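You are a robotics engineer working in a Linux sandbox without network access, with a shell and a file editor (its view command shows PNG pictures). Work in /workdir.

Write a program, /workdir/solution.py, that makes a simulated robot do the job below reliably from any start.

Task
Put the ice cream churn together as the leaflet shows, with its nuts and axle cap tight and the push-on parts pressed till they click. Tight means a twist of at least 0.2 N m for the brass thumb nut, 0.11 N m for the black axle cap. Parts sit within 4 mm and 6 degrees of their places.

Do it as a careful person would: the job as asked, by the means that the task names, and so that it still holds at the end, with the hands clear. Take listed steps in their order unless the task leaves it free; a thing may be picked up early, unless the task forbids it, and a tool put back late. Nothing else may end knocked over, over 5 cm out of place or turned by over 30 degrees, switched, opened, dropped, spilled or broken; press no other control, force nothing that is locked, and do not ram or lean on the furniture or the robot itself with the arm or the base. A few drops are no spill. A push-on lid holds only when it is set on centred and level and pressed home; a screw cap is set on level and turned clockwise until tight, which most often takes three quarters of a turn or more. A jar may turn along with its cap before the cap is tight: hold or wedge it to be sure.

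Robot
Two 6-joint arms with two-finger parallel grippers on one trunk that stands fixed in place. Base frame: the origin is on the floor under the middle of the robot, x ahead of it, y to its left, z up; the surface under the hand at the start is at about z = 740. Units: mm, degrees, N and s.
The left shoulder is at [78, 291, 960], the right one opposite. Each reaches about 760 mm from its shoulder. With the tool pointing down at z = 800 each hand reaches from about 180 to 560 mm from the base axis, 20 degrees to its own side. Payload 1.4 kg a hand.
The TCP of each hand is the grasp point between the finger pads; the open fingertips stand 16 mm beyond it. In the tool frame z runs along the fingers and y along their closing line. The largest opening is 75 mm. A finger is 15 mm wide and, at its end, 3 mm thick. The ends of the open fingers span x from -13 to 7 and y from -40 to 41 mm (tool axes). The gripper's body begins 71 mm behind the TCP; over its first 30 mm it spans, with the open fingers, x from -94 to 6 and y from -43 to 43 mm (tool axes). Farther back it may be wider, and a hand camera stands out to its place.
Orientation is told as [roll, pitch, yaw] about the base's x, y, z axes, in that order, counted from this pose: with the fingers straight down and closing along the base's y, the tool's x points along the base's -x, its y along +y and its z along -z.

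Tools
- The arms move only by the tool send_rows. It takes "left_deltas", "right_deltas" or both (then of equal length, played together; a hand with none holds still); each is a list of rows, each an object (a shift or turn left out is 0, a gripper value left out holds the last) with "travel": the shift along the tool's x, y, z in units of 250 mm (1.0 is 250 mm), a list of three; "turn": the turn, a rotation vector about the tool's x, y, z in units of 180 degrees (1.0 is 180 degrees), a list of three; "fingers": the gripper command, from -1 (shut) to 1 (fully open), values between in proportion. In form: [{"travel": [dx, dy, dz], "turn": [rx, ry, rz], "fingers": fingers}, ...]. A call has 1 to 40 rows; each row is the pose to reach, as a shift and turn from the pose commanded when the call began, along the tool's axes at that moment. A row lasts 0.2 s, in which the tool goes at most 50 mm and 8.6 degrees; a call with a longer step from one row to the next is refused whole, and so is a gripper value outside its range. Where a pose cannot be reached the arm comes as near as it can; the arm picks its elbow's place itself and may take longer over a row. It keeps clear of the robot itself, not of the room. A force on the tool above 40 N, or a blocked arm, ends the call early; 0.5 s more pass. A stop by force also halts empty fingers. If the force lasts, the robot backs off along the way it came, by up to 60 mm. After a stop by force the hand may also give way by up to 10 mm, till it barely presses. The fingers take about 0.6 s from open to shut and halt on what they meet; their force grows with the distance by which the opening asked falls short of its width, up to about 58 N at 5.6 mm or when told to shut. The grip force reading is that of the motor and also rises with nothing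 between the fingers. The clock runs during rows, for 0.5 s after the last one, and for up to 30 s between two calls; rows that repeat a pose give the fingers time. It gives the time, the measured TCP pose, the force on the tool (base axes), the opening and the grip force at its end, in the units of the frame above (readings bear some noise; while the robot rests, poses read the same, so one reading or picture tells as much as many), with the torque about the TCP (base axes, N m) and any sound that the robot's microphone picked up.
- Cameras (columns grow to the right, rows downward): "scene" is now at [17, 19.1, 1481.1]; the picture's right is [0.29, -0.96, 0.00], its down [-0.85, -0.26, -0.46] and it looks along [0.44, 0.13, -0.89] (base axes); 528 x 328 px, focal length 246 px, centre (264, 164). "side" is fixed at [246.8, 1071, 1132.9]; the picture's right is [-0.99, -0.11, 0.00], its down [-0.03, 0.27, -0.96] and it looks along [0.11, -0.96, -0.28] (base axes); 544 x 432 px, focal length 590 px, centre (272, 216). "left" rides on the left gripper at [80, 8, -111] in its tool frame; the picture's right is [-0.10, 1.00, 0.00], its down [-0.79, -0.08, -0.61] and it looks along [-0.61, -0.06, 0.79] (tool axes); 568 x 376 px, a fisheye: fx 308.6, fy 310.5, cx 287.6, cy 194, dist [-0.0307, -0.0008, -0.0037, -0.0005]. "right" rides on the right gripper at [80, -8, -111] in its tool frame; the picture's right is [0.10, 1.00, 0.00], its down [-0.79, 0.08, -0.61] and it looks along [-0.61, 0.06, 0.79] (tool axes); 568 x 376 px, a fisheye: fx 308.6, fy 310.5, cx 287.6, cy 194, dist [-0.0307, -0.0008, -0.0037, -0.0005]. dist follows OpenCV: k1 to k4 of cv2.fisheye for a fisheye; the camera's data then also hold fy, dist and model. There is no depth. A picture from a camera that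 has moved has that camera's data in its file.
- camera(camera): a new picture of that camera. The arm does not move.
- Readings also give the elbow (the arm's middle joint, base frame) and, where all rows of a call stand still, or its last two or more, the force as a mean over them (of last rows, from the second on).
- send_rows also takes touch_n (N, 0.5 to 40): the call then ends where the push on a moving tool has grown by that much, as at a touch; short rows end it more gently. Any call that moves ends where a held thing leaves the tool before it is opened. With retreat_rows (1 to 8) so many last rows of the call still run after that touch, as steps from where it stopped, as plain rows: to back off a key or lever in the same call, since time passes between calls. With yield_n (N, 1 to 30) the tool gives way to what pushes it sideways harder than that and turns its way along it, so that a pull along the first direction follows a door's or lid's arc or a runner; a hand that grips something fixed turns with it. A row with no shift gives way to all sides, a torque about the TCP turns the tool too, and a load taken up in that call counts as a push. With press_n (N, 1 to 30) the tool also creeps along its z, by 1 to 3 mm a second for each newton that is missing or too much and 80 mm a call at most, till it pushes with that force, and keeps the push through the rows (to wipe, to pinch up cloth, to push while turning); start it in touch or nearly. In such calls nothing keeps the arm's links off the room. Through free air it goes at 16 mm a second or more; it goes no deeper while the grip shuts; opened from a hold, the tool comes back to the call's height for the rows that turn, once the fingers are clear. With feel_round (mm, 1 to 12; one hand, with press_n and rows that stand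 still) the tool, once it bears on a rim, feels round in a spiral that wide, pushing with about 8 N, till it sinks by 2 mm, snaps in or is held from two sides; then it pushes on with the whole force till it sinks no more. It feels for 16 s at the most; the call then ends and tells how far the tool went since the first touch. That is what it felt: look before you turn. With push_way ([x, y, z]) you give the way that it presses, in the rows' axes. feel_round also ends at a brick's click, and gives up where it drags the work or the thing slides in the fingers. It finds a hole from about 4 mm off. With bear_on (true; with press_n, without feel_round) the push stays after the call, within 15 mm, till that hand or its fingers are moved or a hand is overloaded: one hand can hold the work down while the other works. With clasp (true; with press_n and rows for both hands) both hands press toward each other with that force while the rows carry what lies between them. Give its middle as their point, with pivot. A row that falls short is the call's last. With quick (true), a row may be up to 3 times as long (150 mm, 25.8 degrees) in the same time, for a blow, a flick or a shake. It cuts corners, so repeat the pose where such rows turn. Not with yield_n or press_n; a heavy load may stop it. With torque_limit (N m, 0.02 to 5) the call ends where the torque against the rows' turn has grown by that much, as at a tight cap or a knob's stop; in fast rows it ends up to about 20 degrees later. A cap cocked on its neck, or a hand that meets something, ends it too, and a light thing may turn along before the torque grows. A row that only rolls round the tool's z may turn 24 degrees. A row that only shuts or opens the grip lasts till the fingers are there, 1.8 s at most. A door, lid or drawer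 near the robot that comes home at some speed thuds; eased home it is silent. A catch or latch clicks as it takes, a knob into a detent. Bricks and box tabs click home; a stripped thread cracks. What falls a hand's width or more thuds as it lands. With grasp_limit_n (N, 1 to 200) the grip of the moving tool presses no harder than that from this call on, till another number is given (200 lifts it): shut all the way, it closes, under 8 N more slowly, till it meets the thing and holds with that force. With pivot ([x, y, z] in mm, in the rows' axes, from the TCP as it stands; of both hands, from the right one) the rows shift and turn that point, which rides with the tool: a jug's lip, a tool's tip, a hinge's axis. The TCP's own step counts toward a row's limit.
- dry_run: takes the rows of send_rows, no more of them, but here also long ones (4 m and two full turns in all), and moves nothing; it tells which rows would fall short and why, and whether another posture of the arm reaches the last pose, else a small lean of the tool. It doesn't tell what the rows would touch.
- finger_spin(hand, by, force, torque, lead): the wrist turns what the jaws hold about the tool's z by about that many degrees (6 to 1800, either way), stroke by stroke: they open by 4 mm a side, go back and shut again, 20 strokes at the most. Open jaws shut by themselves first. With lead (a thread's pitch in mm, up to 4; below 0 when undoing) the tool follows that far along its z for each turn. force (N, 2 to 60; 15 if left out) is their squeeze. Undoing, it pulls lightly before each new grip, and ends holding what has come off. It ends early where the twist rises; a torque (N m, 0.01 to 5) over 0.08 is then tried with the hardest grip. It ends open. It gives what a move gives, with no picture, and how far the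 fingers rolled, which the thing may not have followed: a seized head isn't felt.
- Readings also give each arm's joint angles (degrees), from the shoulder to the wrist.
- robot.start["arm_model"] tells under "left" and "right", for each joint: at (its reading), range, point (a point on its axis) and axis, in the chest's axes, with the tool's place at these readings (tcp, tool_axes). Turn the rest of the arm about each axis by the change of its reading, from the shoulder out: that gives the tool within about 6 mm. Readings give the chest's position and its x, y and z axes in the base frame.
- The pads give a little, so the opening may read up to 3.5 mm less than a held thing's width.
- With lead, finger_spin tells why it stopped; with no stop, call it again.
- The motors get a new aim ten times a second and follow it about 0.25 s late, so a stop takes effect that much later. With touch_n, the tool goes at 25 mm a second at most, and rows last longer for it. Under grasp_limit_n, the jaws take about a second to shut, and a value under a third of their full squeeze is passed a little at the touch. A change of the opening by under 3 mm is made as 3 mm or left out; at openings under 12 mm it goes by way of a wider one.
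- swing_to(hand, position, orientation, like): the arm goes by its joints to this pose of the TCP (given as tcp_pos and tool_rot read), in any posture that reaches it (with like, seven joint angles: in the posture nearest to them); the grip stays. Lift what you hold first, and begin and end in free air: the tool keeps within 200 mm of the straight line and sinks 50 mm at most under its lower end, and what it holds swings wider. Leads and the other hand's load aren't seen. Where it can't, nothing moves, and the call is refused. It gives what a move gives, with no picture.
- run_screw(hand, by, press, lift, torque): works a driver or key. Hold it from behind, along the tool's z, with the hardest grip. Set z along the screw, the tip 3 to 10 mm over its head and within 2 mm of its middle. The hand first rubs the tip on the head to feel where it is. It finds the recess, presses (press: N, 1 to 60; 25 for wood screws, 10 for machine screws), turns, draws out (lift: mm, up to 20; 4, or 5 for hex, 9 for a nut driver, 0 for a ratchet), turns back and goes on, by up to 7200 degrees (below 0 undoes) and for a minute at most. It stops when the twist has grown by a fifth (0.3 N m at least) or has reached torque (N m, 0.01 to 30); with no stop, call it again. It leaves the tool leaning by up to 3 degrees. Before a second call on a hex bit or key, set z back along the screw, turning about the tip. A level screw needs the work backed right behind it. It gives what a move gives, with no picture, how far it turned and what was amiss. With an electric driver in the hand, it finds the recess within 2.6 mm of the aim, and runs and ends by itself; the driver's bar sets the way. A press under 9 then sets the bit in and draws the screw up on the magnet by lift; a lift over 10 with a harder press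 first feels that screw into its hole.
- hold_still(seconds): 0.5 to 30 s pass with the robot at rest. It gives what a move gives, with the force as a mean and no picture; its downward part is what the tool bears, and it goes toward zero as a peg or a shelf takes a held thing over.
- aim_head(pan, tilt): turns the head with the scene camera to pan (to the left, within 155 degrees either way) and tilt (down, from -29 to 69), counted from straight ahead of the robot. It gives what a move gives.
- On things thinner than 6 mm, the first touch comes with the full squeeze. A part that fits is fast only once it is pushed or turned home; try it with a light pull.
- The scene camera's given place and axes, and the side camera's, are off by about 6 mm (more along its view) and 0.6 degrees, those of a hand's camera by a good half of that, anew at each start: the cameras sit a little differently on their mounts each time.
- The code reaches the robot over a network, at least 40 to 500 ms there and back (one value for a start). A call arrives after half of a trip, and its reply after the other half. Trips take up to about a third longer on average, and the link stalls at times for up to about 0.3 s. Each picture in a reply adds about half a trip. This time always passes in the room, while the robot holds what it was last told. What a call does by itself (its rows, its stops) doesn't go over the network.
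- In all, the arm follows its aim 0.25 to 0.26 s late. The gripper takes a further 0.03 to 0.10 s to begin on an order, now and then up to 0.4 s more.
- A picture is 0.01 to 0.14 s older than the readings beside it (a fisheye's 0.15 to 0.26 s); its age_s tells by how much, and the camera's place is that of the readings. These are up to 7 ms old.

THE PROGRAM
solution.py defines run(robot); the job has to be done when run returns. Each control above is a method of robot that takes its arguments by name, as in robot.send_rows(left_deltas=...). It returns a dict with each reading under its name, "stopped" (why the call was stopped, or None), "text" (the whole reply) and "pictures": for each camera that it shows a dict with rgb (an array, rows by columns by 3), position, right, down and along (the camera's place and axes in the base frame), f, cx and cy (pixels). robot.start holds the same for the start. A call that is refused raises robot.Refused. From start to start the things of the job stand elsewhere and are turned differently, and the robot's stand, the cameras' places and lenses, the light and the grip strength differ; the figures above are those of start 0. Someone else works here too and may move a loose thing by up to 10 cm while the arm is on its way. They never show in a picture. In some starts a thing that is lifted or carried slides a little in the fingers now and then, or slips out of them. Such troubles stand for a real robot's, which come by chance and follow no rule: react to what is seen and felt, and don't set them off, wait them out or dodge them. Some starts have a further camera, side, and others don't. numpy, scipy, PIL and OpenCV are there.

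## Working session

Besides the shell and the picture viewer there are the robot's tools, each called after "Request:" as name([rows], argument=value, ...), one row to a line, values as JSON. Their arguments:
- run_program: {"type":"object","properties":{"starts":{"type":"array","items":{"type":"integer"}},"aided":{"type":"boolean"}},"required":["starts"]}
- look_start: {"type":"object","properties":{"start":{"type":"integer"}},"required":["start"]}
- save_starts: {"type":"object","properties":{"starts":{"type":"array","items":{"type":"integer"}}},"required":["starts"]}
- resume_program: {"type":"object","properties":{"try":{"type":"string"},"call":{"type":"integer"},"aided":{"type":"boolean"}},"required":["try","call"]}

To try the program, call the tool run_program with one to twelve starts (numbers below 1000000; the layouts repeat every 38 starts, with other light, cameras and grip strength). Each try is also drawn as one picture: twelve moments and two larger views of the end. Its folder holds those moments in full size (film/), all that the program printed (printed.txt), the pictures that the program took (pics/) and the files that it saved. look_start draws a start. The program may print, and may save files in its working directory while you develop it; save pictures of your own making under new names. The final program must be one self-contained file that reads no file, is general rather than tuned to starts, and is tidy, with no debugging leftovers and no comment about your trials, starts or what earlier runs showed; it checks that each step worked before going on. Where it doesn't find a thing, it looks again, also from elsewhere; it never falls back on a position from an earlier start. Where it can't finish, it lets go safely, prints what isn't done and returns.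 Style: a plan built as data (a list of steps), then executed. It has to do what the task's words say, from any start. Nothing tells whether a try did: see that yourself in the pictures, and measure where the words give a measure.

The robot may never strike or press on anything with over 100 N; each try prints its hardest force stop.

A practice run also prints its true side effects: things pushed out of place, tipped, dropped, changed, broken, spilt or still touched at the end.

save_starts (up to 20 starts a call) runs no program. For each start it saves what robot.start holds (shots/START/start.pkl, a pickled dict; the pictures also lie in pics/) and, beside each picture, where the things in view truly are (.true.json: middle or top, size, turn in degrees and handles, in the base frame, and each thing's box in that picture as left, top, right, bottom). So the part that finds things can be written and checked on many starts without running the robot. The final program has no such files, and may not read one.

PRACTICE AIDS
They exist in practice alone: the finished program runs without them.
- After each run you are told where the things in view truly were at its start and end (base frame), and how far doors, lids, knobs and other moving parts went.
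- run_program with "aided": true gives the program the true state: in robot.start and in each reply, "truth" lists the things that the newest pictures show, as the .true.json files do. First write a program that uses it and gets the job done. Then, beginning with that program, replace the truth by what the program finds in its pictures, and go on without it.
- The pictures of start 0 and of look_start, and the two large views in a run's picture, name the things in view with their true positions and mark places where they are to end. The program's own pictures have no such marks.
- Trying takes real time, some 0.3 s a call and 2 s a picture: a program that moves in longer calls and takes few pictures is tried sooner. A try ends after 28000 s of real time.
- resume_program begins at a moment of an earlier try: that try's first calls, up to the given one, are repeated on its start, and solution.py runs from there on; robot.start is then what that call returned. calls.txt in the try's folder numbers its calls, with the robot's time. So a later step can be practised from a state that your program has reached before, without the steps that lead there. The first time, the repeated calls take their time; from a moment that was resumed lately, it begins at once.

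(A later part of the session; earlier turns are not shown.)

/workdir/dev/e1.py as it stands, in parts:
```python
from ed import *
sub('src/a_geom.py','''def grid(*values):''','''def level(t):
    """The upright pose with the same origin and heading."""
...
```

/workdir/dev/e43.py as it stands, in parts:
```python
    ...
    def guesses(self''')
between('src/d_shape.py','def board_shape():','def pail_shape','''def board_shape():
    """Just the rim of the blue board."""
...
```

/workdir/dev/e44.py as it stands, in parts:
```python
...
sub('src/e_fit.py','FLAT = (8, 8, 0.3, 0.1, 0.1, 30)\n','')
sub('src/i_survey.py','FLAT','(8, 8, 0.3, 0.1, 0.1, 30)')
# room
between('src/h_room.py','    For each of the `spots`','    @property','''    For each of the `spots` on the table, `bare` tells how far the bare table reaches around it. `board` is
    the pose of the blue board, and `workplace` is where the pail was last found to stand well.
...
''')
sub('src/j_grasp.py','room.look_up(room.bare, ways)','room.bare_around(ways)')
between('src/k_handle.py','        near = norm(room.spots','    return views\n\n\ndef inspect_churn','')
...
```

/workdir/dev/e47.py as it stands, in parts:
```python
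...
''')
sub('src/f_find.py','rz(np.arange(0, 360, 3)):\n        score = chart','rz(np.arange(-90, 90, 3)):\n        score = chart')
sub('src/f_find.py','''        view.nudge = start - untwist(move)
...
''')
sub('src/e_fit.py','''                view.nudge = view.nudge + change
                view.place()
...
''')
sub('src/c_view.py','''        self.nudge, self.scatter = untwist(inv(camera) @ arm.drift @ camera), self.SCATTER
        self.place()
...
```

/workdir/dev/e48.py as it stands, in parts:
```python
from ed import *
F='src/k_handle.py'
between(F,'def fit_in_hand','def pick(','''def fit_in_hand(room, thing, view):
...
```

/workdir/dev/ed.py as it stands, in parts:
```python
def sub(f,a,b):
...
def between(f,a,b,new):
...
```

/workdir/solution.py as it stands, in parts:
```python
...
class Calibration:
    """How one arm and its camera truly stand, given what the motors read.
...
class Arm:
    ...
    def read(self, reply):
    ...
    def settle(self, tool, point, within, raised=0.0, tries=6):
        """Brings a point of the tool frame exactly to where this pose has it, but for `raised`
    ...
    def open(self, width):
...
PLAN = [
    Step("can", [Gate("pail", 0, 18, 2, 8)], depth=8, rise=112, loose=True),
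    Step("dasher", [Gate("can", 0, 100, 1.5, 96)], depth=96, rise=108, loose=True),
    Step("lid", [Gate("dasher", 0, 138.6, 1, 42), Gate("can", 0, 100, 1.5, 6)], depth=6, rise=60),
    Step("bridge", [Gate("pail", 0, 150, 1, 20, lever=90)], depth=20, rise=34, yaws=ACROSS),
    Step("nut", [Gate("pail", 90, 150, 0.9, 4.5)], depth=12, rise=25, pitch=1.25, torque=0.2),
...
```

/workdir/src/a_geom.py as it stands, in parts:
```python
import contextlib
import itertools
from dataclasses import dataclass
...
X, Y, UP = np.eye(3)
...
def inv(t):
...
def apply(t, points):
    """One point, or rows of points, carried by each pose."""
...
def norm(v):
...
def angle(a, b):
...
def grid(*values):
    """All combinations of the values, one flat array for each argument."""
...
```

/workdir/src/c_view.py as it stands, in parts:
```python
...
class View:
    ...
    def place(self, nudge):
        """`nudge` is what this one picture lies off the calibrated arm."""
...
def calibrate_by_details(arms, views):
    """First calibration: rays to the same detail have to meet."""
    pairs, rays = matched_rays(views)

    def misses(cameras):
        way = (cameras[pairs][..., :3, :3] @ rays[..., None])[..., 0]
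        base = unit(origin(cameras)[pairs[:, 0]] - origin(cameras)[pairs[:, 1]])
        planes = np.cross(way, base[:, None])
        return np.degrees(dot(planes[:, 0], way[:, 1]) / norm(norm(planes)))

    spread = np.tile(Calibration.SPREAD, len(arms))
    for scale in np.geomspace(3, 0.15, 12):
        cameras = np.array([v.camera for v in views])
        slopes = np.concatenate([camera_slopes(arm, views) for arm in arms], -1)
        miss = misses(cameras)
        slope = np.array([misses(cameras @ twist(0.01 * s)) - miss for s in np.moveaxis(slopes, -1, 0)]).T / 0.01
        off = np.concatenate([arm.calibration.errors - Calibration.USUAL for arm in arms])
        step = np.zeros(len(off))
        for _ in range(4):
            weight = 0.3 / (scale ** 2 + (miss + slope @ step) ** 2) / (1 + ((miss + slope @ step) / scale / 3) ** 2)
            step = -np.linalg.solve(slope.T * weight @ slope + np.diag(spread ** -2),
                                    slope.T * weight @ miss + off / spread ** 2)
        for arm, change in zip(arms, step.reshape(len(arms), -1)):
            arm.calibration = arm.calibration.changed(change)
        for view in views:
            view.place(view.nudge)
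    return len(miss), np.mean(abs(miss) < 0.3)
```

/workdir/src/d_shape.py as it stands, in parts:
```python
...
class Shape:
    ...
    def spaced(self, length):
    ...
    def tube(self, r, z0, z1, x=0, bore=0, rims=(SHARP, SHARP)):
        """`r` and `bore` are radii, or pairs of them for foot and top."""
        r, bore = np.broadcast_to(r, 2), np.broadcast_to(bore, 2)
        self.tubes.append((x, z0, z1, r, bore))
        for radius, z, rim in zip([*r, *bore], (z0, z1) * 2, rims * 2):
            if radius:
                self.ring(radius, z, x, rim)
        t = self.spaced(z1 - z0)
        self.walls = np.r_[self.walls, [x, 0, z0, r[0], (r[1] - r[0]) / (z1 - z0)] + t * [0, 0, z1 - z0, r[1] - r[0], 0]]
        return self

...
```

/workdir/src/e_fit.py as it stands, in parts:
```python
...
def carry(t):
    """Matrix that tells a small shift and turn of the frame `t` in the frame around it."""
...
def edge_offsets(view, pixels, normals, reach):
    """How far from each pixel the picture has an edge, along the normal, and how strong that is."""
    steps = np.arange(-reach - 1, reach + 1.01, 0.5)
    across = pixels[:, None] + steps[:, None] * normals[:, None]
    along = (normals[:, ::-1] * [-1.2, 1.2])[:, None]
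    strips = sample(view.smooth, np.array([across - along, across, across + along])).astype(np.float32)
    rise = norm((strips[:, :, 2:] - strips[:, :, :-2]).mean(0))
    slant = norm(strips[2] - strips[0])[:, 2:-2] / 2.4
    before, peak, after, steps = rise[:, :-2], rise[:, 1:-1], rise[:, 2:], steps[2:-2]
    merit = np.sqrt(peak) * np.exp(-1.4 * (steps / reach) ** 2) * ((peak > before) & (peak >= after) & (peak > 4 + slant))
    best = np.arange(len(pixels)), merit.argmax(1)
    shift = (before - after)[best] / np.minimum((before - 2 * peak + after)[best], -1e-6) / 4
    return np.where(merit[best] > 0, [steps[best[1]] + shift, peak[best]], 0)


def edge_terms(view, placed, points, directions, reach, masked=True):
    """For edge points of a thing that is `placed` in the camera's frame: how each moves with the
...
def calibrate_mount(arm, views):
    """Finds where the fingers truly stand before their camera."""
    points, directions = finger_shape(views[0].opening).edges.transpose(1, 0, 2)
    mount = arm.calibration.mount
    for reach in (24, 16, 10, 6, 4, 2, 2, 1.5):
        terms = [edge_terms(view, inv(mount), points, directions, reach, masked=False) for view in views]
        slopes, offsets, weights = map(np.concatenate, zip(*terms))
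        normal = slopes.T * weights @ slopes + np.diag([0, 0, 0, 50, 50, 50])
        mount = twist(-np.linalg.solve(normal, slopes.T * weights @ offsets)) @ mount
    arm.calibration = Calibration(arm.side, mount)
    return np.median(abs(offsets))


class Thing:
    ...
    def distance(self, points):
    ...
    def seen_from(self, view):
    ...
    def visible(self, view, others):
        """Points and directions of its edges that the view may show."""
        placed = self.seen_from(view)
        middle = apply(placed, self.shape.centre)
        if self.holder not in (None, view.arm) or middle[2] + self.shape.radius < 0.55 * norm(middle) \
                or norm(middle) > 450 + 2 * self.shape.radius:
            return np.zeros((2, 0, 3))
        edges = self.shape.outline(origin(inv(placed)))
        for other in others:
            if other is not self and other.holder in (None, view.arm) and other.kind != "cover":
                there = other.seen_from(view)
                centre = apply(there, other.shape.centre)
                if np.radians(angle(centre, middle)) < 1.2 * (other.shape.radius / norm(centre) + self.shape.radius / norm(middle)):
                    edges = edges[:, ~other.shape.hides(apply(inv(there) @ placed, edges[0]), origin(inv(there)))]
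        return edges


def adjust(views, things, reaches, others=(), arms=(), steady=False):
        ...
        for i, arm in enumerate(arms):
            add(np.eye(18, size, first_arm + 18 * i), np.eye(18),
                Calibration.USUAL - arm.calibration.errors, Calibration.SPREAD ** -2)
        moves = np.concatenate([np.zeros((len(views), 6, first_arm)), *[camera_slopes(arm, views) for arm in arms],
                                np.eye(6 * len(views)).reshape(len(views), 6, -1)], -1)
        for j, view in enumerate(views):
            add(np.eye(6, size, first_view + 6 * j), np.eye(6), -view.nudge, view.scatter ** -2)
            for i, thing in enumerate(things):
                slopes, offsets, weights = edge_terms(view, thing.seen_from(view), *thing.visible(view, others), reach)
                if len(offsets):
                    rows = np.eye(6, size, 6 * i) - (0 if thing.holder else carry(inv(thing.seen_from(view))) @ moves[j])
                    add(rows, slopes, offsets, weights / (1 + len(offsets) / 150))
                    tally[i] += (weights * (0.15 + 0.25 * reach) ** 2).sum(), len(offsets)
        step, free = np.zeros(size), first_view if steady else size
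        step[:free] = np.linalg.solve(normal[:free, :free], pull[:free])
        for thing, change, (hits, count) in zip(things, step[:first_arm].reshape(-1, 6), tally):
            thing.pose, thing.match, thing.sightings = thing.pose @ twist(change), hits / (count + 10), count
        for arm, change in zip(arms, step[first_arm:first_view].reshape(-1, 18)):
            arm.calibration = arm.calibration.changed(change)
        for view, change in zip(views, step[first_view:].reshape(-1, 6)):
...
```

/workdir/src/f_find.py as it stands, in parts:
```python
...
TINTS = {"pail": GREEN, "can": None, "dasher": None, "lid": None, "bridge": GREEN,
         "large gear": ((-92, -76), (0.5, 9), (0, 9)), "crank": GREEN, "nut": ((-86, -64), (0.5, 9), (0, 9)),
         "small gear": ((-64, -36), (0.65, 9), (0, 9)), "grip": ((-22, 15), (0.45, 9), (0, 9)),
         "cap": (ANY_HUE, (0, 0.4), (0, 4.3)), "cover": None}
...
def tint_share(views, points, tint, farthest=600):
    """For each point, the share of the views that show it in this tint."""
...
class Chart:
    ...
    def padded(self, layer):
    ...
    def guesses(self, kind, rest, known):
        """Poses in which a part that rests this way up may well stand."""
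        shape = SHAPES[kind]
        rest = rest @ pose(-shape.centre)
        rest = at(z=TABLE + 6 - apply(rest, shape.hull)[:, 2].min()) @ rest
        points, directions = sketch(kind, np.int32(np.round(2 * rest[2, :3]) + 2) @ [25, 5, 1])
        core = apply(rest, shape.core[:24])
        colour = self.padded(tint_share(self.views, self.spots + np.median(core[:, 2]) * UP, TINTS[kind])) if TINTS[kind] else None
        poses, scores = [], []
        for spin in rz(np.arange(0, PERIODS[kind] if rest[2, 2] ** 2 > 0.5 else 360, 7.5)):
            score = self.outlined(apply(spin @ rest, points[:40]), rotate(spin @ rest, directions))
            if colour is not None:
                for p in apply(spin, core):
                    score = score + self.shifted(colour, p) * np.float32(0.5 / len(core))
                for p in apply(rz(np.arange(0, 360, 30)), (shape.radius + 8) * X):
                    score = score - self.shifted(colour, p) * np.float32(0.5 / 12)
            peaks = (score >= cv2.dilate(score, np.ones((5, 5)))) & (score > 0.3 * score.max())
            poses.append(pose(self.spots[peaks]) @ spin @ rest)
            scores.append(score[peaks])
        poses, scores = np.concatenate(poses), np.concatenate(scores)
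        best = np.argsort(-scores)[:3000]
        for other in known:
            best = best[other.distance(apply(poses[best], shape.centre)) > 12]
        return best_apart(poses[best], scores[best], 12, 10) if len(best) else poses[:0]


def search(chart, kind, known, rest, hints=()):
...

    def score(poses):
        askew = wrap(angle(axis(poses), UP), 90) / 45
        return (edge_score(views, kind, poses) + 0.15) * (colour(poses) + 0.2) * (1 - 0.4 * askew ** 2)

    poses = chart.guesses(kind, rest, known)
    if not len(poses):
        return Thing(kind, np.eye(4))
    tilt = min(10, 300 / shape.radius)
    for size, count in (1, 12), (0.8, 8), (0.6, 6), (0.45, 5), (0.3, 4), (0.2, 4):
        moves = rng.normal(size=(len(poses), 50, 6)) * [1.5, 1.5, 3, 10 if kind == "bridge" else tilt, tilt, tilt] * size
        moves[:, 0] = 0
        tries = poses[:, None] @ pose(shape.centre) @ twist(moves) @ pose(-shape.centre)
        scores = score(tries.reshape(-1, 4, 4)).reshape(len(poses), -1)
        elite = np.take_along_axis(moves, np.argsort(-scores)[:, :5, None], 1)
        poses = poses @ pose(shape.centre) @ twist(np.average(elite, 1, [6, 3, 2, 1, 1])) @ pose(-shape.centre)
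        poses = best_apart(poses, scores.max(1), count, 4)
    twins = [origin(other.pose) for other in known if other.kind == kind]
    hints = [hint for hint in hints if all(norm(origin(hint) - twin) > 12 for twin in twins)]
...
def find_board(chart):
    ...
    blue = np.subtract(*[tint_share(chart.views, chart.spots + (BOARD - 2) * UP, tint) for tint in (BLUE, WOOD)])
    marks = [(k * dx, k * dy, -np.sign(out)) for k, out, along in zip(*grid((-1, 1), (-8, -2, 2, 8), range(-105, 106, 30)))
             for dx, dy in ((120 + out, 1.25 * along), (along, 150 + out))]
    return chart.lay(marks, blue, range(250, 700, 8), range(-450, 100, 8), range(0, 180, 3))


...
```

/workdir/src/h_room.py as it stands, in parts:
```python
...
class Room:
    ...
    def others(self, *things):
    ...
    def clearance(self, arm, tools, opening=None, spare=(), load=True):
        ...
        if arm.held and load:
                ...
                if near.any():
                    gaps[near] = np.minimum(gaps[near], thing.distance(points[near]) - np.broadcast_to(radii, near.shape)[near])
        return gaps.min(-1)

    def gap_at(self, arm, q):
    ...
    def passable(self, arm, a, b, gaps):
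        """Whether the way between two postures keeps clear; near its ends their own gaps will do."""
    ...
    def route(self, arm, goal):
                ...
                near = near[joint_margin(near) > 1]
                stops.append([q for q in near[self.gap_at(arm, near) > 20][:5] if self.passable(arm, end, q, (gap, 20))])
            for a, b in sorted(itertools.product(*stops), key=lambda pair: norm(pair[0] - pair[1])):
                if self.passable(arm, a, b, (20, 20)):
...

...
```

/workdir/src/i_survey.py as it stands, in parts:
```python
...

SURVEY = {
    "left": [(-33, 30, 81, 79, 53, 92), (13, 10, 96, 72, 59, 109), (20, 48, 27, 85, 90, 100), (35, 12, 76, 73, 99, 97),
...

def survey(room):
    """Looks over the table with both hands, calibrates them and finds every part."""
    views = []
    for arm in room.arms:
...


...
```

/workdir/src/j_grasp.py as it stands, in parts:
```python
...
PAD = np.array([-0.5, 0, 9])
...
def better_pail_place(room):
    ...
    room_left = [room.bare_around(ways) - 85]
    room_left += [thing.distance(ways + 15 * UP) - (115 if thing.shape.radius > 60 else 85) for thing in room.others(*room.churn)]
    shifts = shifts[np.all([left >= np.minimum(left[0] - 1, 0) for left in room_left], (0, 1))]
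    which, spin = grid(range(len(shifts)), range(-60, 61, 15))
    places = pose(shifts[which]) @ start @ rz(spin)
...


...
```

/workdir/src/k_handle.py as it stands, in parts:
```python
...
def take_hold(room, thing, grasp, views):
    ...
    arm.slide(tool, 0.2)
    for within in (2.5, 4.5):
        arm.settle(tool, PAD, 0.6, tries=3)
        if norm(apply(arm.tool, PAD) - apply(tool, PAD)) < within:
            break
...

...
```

```bash
cd /workdir && rm -rf src_old4 && cp -r src src_old4 && cd dev && cat > e100.py <<'EOF'
from ed import *
sub('src/a_geom.py','import contextlib\n','''"""Puts the ice cream churn together.

The hands' cameras look the table over, which finds the parts and calibrates the arms. Then each step of
PLAN (near the end of this file) is carried out: the part is measured from close by, picked up, measured
in the fingers, felt onto its seat, pressed till it clicks or screwed till it is tight, and checked.
"""

import contextlib
''')
sub('src/d_shape.py','''        t = self.spaced(z1 - z0)
        self.walls = np.r_[self.walls, [x, 0, z0, r[0], (r[1] - r[0]) / (z1 - z0)] + t * [0, 0, z1 - z0, r[1] - r[0], 0]]
''','''        height, flare = self.spaced(z1 - z0) * (z1 - z0), (r[1] - r[0]) / (z1 - z0)
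        self.walls = np.r_[self.walls, [x, 0, z0, r[0], flare] + height * [0, 0, 1, flare, 0]]
''')
sub('src/e_fit.py','''    merit = np.sqrt(peak) * np.exp(-1.4 * (steps / reach) ** 2) * ((peak > before) & (peak >= after) & (peak > 4 + slant))
''','''    crest = (peak > before) & (peak >= after) & (peak > 4 + slant)
    merit = np.sqrt(peak) * np.exp(-1.4 * (steps / reach) ** 2) * crest
''')
sub('src/e_fit.py','''    arm.calibration = Calibration(arm.side, mount)
    return np.median(abs(offsets))
''','''    arm.calibration = Calibration(arm.side, mount)
''')
sub('src/e_fit.py','''                if np.radians(angle(centre, middle)) < 1.2 * (other.shape.radius / norm(centre) + self.shape.radius / norm(middle)):
''','''                spans = other.shape.radius / norm(centre) + self.shape.radius / norm(middle)
                if np.radians(angle(centre, middle)) < 1.2 * spans:
''')
sub('src/e_fit.py','''                slopes, offsets, weights = edge_terms(view, thing.seen_from(view), *thing.visible(view, others), reach)
                if len(offsets):
                    rows = np.eye(6, size, 6 * i) - (0 if thing.holder else carry(inv(thing.seen_from(view))) @ moves[j])
''','''                placed = thing.seen_from(view)
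                slopes, offsets, weights = edge_terms(view, placed, *thing.visible(view, others), reach)
                if len(offsets):
                    rows = np.eye(6, size, 6 * i) - (0 if thing.holder else carry(inv(placed)) @ moves[j])
''')
sub('src/c_view.py','''            view.place(view.nudge)
    return len(miss), np.mean(abs(miss) < 0.3)
''','''            view.place(view.nudge)
''')
sub('src/f_find.py','''        core = apply(rest, shape.core[:24])
        colour = self.padded(tint_share(self.views, self.spots + np.median(core[:, 2]) * UP, TINTS[kind])) if TINTS[kind] else None
''','''        core, tint = apply(rest, shape.core[:24]), TINTS[kind]
        colour = self.padded(tint_share(self.views, self.spots + np.median(core[:, 2]) * UP, tint)) if tint else None
''')
sub('src/f_find.py','''            if colour is not None:
''','''            if tint:
''')
sub('src/f_find.py','''    tilt = min(10, 300 / shape.radius)
''','''    tilt = min(10, 300 / shape.radius)
    spread = [1.5, 1.5, 3, 10 if kind == "bridge" else tilt, tilt, tilt]
''')
sub('src/f_find.py','''* [1.5, 1.5, 3, 10 if kind == "bridge" else tilt, tilt, tilt] * size''','''* spread * size''')
sub('src/f_find.py','''    marks = [(k * dx, k * dy, -np.sign(out)) for k, out, along in zip(*grid((-1, 1), (-8, -2, 2, 8), range(-105, 106, 30)))
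''','''    marks = [(k * dx, k * dy, -np.sign(out))
             for k, out, along in itertools.product((-1, 1), (-8, -2, 2, 8), range(-105, 106, 30))
''')
sub('src/h_room.py','''                    gaps[near] = np.minimum(gaps[near], thing.distance(points[near]) - np.broadcast_to(radii, near.shape)[near])
''','''                    to_thing = thing.distance(points[near]) - np.broadcast_to(radii, near.shape)[near]
                    gaps[near] = np.minimum(gaps[near], to_thing)
''')
sub('src/h_room.py','''                stops.append([q for q in near[self.gap_at(arm, near) > 20][:5] if self.passable(arm, end, q, (gap, 20))])
''','''                near = near[self.gap_at(arm, near) > 20][:5]
                stops.append([q for q in near if self.passable(arm, end, q, (gap, 20))])
''')
between('src/i_survey.py','SURVEY = {','\n\ndef survey(','''# Joint angles from which the hands' cameras see the whole table, each spot from several sides.
SURVEY = {
    "left": [(-33, 30, 81, 79, 53, 92), (13, 10, 96, 72, 59, 109), (20, 48, 27, 85, 90, 100),
             (35, 12, 76, 73, 99, 97), (37, -1, 109, 64, 112, 82), (60, 16, 98, 72, 130, -109),
             (47, 19, 79, 70, 122, -105), (22, 49, 27, 85, 110, -100), (0, 17, 83, 81, 128, -96),
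             (-25, -6, 119, 30, 99, -107), (-29, -11, 105, 59, 88, -76), (-22, 8, 80, 84, 90, 0),
             (-5, 5, 88, 78, 83, -10)],
    "right": [(-28, 30, 81, 79, 56, 92), (-10, 5, 90, 75, 80, 70), (13, 10, 96, 72, 59, 109),
              (12, 48, 27, 85, 90, 100), (35, 12, 76, 73, 99, 97), (37, -1, 109, 64, 112, 82),
              (35, 10, 78, 84, 90, 0), (60, 16, 98, 72, 130, -109), (47, 19, 79, 70, 122, -105),
              (38, 49, 27, 85, 105, -100), (40, -6, 119, 45, 99, -107), (25, -11, 105, 69, 88, -56),
              (8, 8, 82, 82, 83, 10)],
}
STOCK = ["pail", "bridge", "large gear", "crank", "nut", "nut", "small gear", "grip", "lid", "can", "dasher",
         "cap", "cover"]
''')
sub('src/j_grasp.py','''    room_left += [thing.distance(ways + 15 * UP) - (115 if thing.shape.radius > 60 else 85) for thing in room.others(*room.churn)]
''','''    room_left += [thing.distance(ways + 15 * UP) - (115 if thing.shape.radius > 60 else 85)
                  for thing in room.others(*room.churn)]
''')
sub('src/k_handle.py','''    for within in (2.5, 4.5):
        arm.settle(tool, PAD, 0.6, tries=3)
''','''    for within in np.arange(1, 5, 0.5):
        arm.settle(tool, PAD, 0.6, tries=1)
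''')
EOF
python3 e100.py && cd .. && awk 'length>120{print FILENAME":"FNR": "$0}' src/*.py; python3 build.py dev/hooks.py dev/main.py && python3 -c "import ast;ast.parse(open('solution.py').read())"; grep -h "did not get to" runs/03[67]_start*/log.txt | cut -c1-150
```

```text
1078  2014 !! trouble the fingers did not get to the grip ['persist', 'carry_out', 'fetch', 'pick', 'take_hold']
 177   367 !! trouble the fingers did not get to the can ['persist', 'carry_out', 'fetch', 'pick', 'take_hold']
1060  2186 !! trouble the fingers did not get to the grip ['persist', 'carry_out', 'fetch', 'pick', 'take_hold']
1008  1989 !! trouble the fingers did not get to the grip ['persist', 'carry_out', 'fetch', 'pick', 'take_hold']
```

```bash
cd /workdir && grep -l "did not get to" runs/037_start*/log.txt; cat dev/pq.py; cd dev; for s in $(grep -l "did not get to" ../runs/037_start*/log.txt); do r=$(basename $(dirname $s)); for n in $(grep "did not get to" $s | awk '{print $1}'); do echo $r $n; python3 pq.py ${r/_start/_} $((n-7)) $n | cut -c1-200; done; done
```

```text
runs/037_start81/log.txt
runs/037_start84/log.txt
runs/037_start87/log.txt
import sys,numpy as np
from plays import loadall
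np.set_printoptions(precision=1,suppress=True,linewidth=200)
for e in loadall(f'/workdir/runs/{sys.argv[1].replace("_","_start")}/plays.pkl'):
    if int(sys.argv[2])<=e['n']<=int(sys.argv[3]): print(e['n'],e['h'][0],'/'.join(b[:6] for b in e['by'][1:4]),e['rows'],'q',e['q'],'lag',e['aim']-e['q'],e['tool'][:3,3],'F',e['force'],e['opening'])
037_start81 1078
1072 r lead/slide/take_h 6 q [ 20.6  74.4  36.7  48.2  85.4  44.6] lag [ 0.2  2.5 -2.7  1.0 -0.8  0.3] [584.7 -64.7 763.5] F [-5.0, -2.8, 0.6] 38.2
1073 r lead/move/settle 8 q [ 20.5  74.7  36.1  48.5  84.9  44.1] lag [-0.0  2.2 -2.1  0.8 -0.6 -0.2] [585.1 -64.2 764.2] F [1.9, 1.3, 1.0] 38.2
1074 r lead/move/settle 10 q [ 20.4  75.3  34.9  48.8  84.6  44.1] lag [ 0.0  1.8 -1.1 -0.7 -0.6  0.2] [586.8 -64.1 763.9] F [1.6, -0.2, 4.1] 38.2
1075 r lead/move/settle 9 q [ 20.4  74.4  36.7  47.7  84.7  44.0] lag [ 0.3  1.6 -1.3  0.2  0.8  0.2] [585.9 -63.8 764.1] F [4.1, 1.2, 3.2] 38.2
1076 r lead/move/settle 11 q [ 20.3  74.4  36.7  47.8  84.4  44.4] lag [ 0.1  2.6 -2.7  1.4 -0.6  0.5] [585.7 -63.8 763.9] F [-5.7, -2.4, 1.0] 38.2
1077 r lead/move/settle 10 q [ 20.6  75.2  35.1  48.8  85.3  44.4] lag [ 0.2  2.1 -1.3  0.5  0.3  0.2] [585.9 -63.2 763.3] F [-5.7, -2.3, 3.0] 38.2
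1078 r lead/move/settle 10 q [ 20.6  74.6  36.3  47.9  85.2  44.3] lag [ 0.1  1.4 -1.0  0.4 -0.6  0.2] [586.7 -63.4 764.1] F [4.6, 1.0, 3.2] 38.2
037_start84 177
171 l lead/slide/take_h 6 q [-43.7  41.9  79.5  48.5  87.4 -32.4] lag [ 0.1  0.6  0.3 -0.5 -0.6 -0.1] [ 370.4  628.3  839.4] F [-1.0, 0.2, 1.0] 20.5
172 l lead/move/settle 19 q [-43.7  41.6  78.5  48.6  87.9 -32.5] lag [ 0.1 -0.9 -0.5 -0.0  0.2  0.2] [ 373.0  633.5  845.3] F [0.1, -0.1, -1.1] 20.5
173 l lead/move/settle 15 q [-43.7  41.6  79.6  48.1  87.8 -32.1] lag [ 0.0 -0.0  0.2 -0.0 -0.5  0.3] [ 370.9  630.3  841.0] F [1.1, 1.9, 1.2] 20.5
174 l lead/move/settle 8 q [-43.7  41.5  78.7  48.7  87.9 -32.1] lag [ 0.1  0.1 -0.5  0.2  0.2  0.1] [ 372.3  632.2  845.7] F [-1.4, -1.7, 0.2] 20.5
175 l lead/move/settle 7 q [-43.7  41.5  78.7  48.8  87.8 -32.1] lag [ 0.0 -0.1  0.8 -0.5 -0.5  0.0] [ 372.0  631.3  845.0] F [0.0, 1.0, 1.1] 20.5
176 l lead/move/settle 6 q [-43.8  41.5  79.9  48.2  87.8 -32.2] lag [ 0.2 -0.0 -0.1 -0.1  0.2  0.0] [ 369.0  629.6  840.4] F [1.8, 1.8, 0.5] 20.5
177 l lead/move/settle 7 q [-43.9  41.5  78.4  48.9  87.3 -32.1] lag [ 0.1 -0.0 -0.1 -0.0 -0.2 -0.0] [ 373.3  632.1  846.6] F [-0.2, 0.2, 0.2] 20.5
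037_start84 1060
1054 r lead/slide/take_h 6 q [ -6.8  41.0 108.5  25.2 134.3  83.7] lag [-0.6  1.1 -0.2 -2.1 -0.5 -0.5] [ 428.9 -427.7  761.7] F [-2.5, 2.5, 5.6] 38.6
1055 r lead/move/settle 16 q [ -6.8  41.0 108.6  25.0 134.4  83.7] lag [-0.9  1.1  0.3 -1.9 -0.6 -0.1] [ 428.8 -428.0  761.6] F [-1.5, 4.1, 4.7] 38.6
1056 r lead/move/settle 15 q [ -6.8  40.9 108.9  24.7 134.3  83.6] lag [-1.0  1.3  0.3 -1.7 -0.7 -0.0] [ 428.7 -428.1  761.5] F [1.2, 4.4, 6.6] 38.6
1057 r lead/move/settle 12 q [ -6.9  40.9 108.7  24.8 134.2  83.5] lag [-1.1  1.5 -0.0 -2.0 -0.7 -0.0] [ 428.9 -428.3  761.6] F [-2.0, 5.0, 6.9] 38.6
1058 r lead/move/settle 13 q [ -7.0  40.8 108.8  24.6 134.1  83.0] lag [-1.2  1.7 -0.2 -1.8 -0.7  0.3] [ 428.9 -428.5  761.7] F [-2.4, 5.1, 8.4] 38.6
1059 r lead/move/settle 14 q [ -7.0  40.9 108.6  24.9 134.1  83.7] lag [-1.4  1.7  0.0 -2.4 -0.2  0.3] [ 429.0 -428.5  761.6] F [-3.0, 4.5, 6.0] 38.3
1060 r lead/move/settle 15 q [ -7.1  40.9 108.8  24.5 134.0  83.1] lag [-1.5  1.9  0.3 -2.3 -0.1  0.5] [ 428.8 -429.1  761.2] F [-1.2, 7.2, 10.0] 38.3
037_start87 1008
1002 r lead/slide/take_h 7 q [ 14.8  79.9  32.1  49.1  45.1 -82.0] lag [ 0.6  1.4  0.1 -1.0 -0.3  0.2] [611.8 -70.3 761.4] F [1.6, -2.0, 3.6] 38.8
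1003 r lead/move/settle 14 q [ 15.1  80.6  30.9  48.9  45.3 -82.5] lag [ 0.3  0.7  0.4 -0.9  0.4 -0.1] [614.2 -66.5 761.5] F [-5.0, -1.6, 2.8] 38.8
1004 r lead/move/settle 10 q [ 15.0  79.7  33.0  47.3  44.8 -82.4] lag [ 0.1  0.9 -0.8  0.6 -0.5  0.0] [614.3 -66.3 761.8] F [-3.3, -0.3, 0.8] 38.8
1005 r lead/move/settle 5 q [ 14.9  80.7  30.9  49.0  44.4 -82.5] lag [ 0.1  0.6  0.5 -0.6 -0.4  0.2] [613.3 -66.6 761.6] F [-5.7, -1.3, 1.6] 38.8
1006 r lead/move/settle 16 q [ 15.2  79.9  32.3  47.6  45.2 -82.2] lag [ 0.2 -0.2 -0.3  0.5  0.6 -0.1] [614.5 -64.7 762.5] F [5.0, 0.1, 2.0] 38.8
1007 r lead/move/settle 12 q [ 15.2  80.9  30.3  49.1  45.3 -82.3] lag [ 0.1  0.3  1.3 -0.9  0.6  0.2] [614.8 -66.0 761.7] F [-3.8, -0.9, 0.4] 38.8
1008 r lead/move/settle 17 q [ 15.1  79.6  32.9  47.2  45.1 -82.3] lag [ 0.0  0.2 -1.1  1.0 -0.5  0.1] [614.6 -65.6 762.5] F [5.8, 0.6, 0.3] 38.8
```

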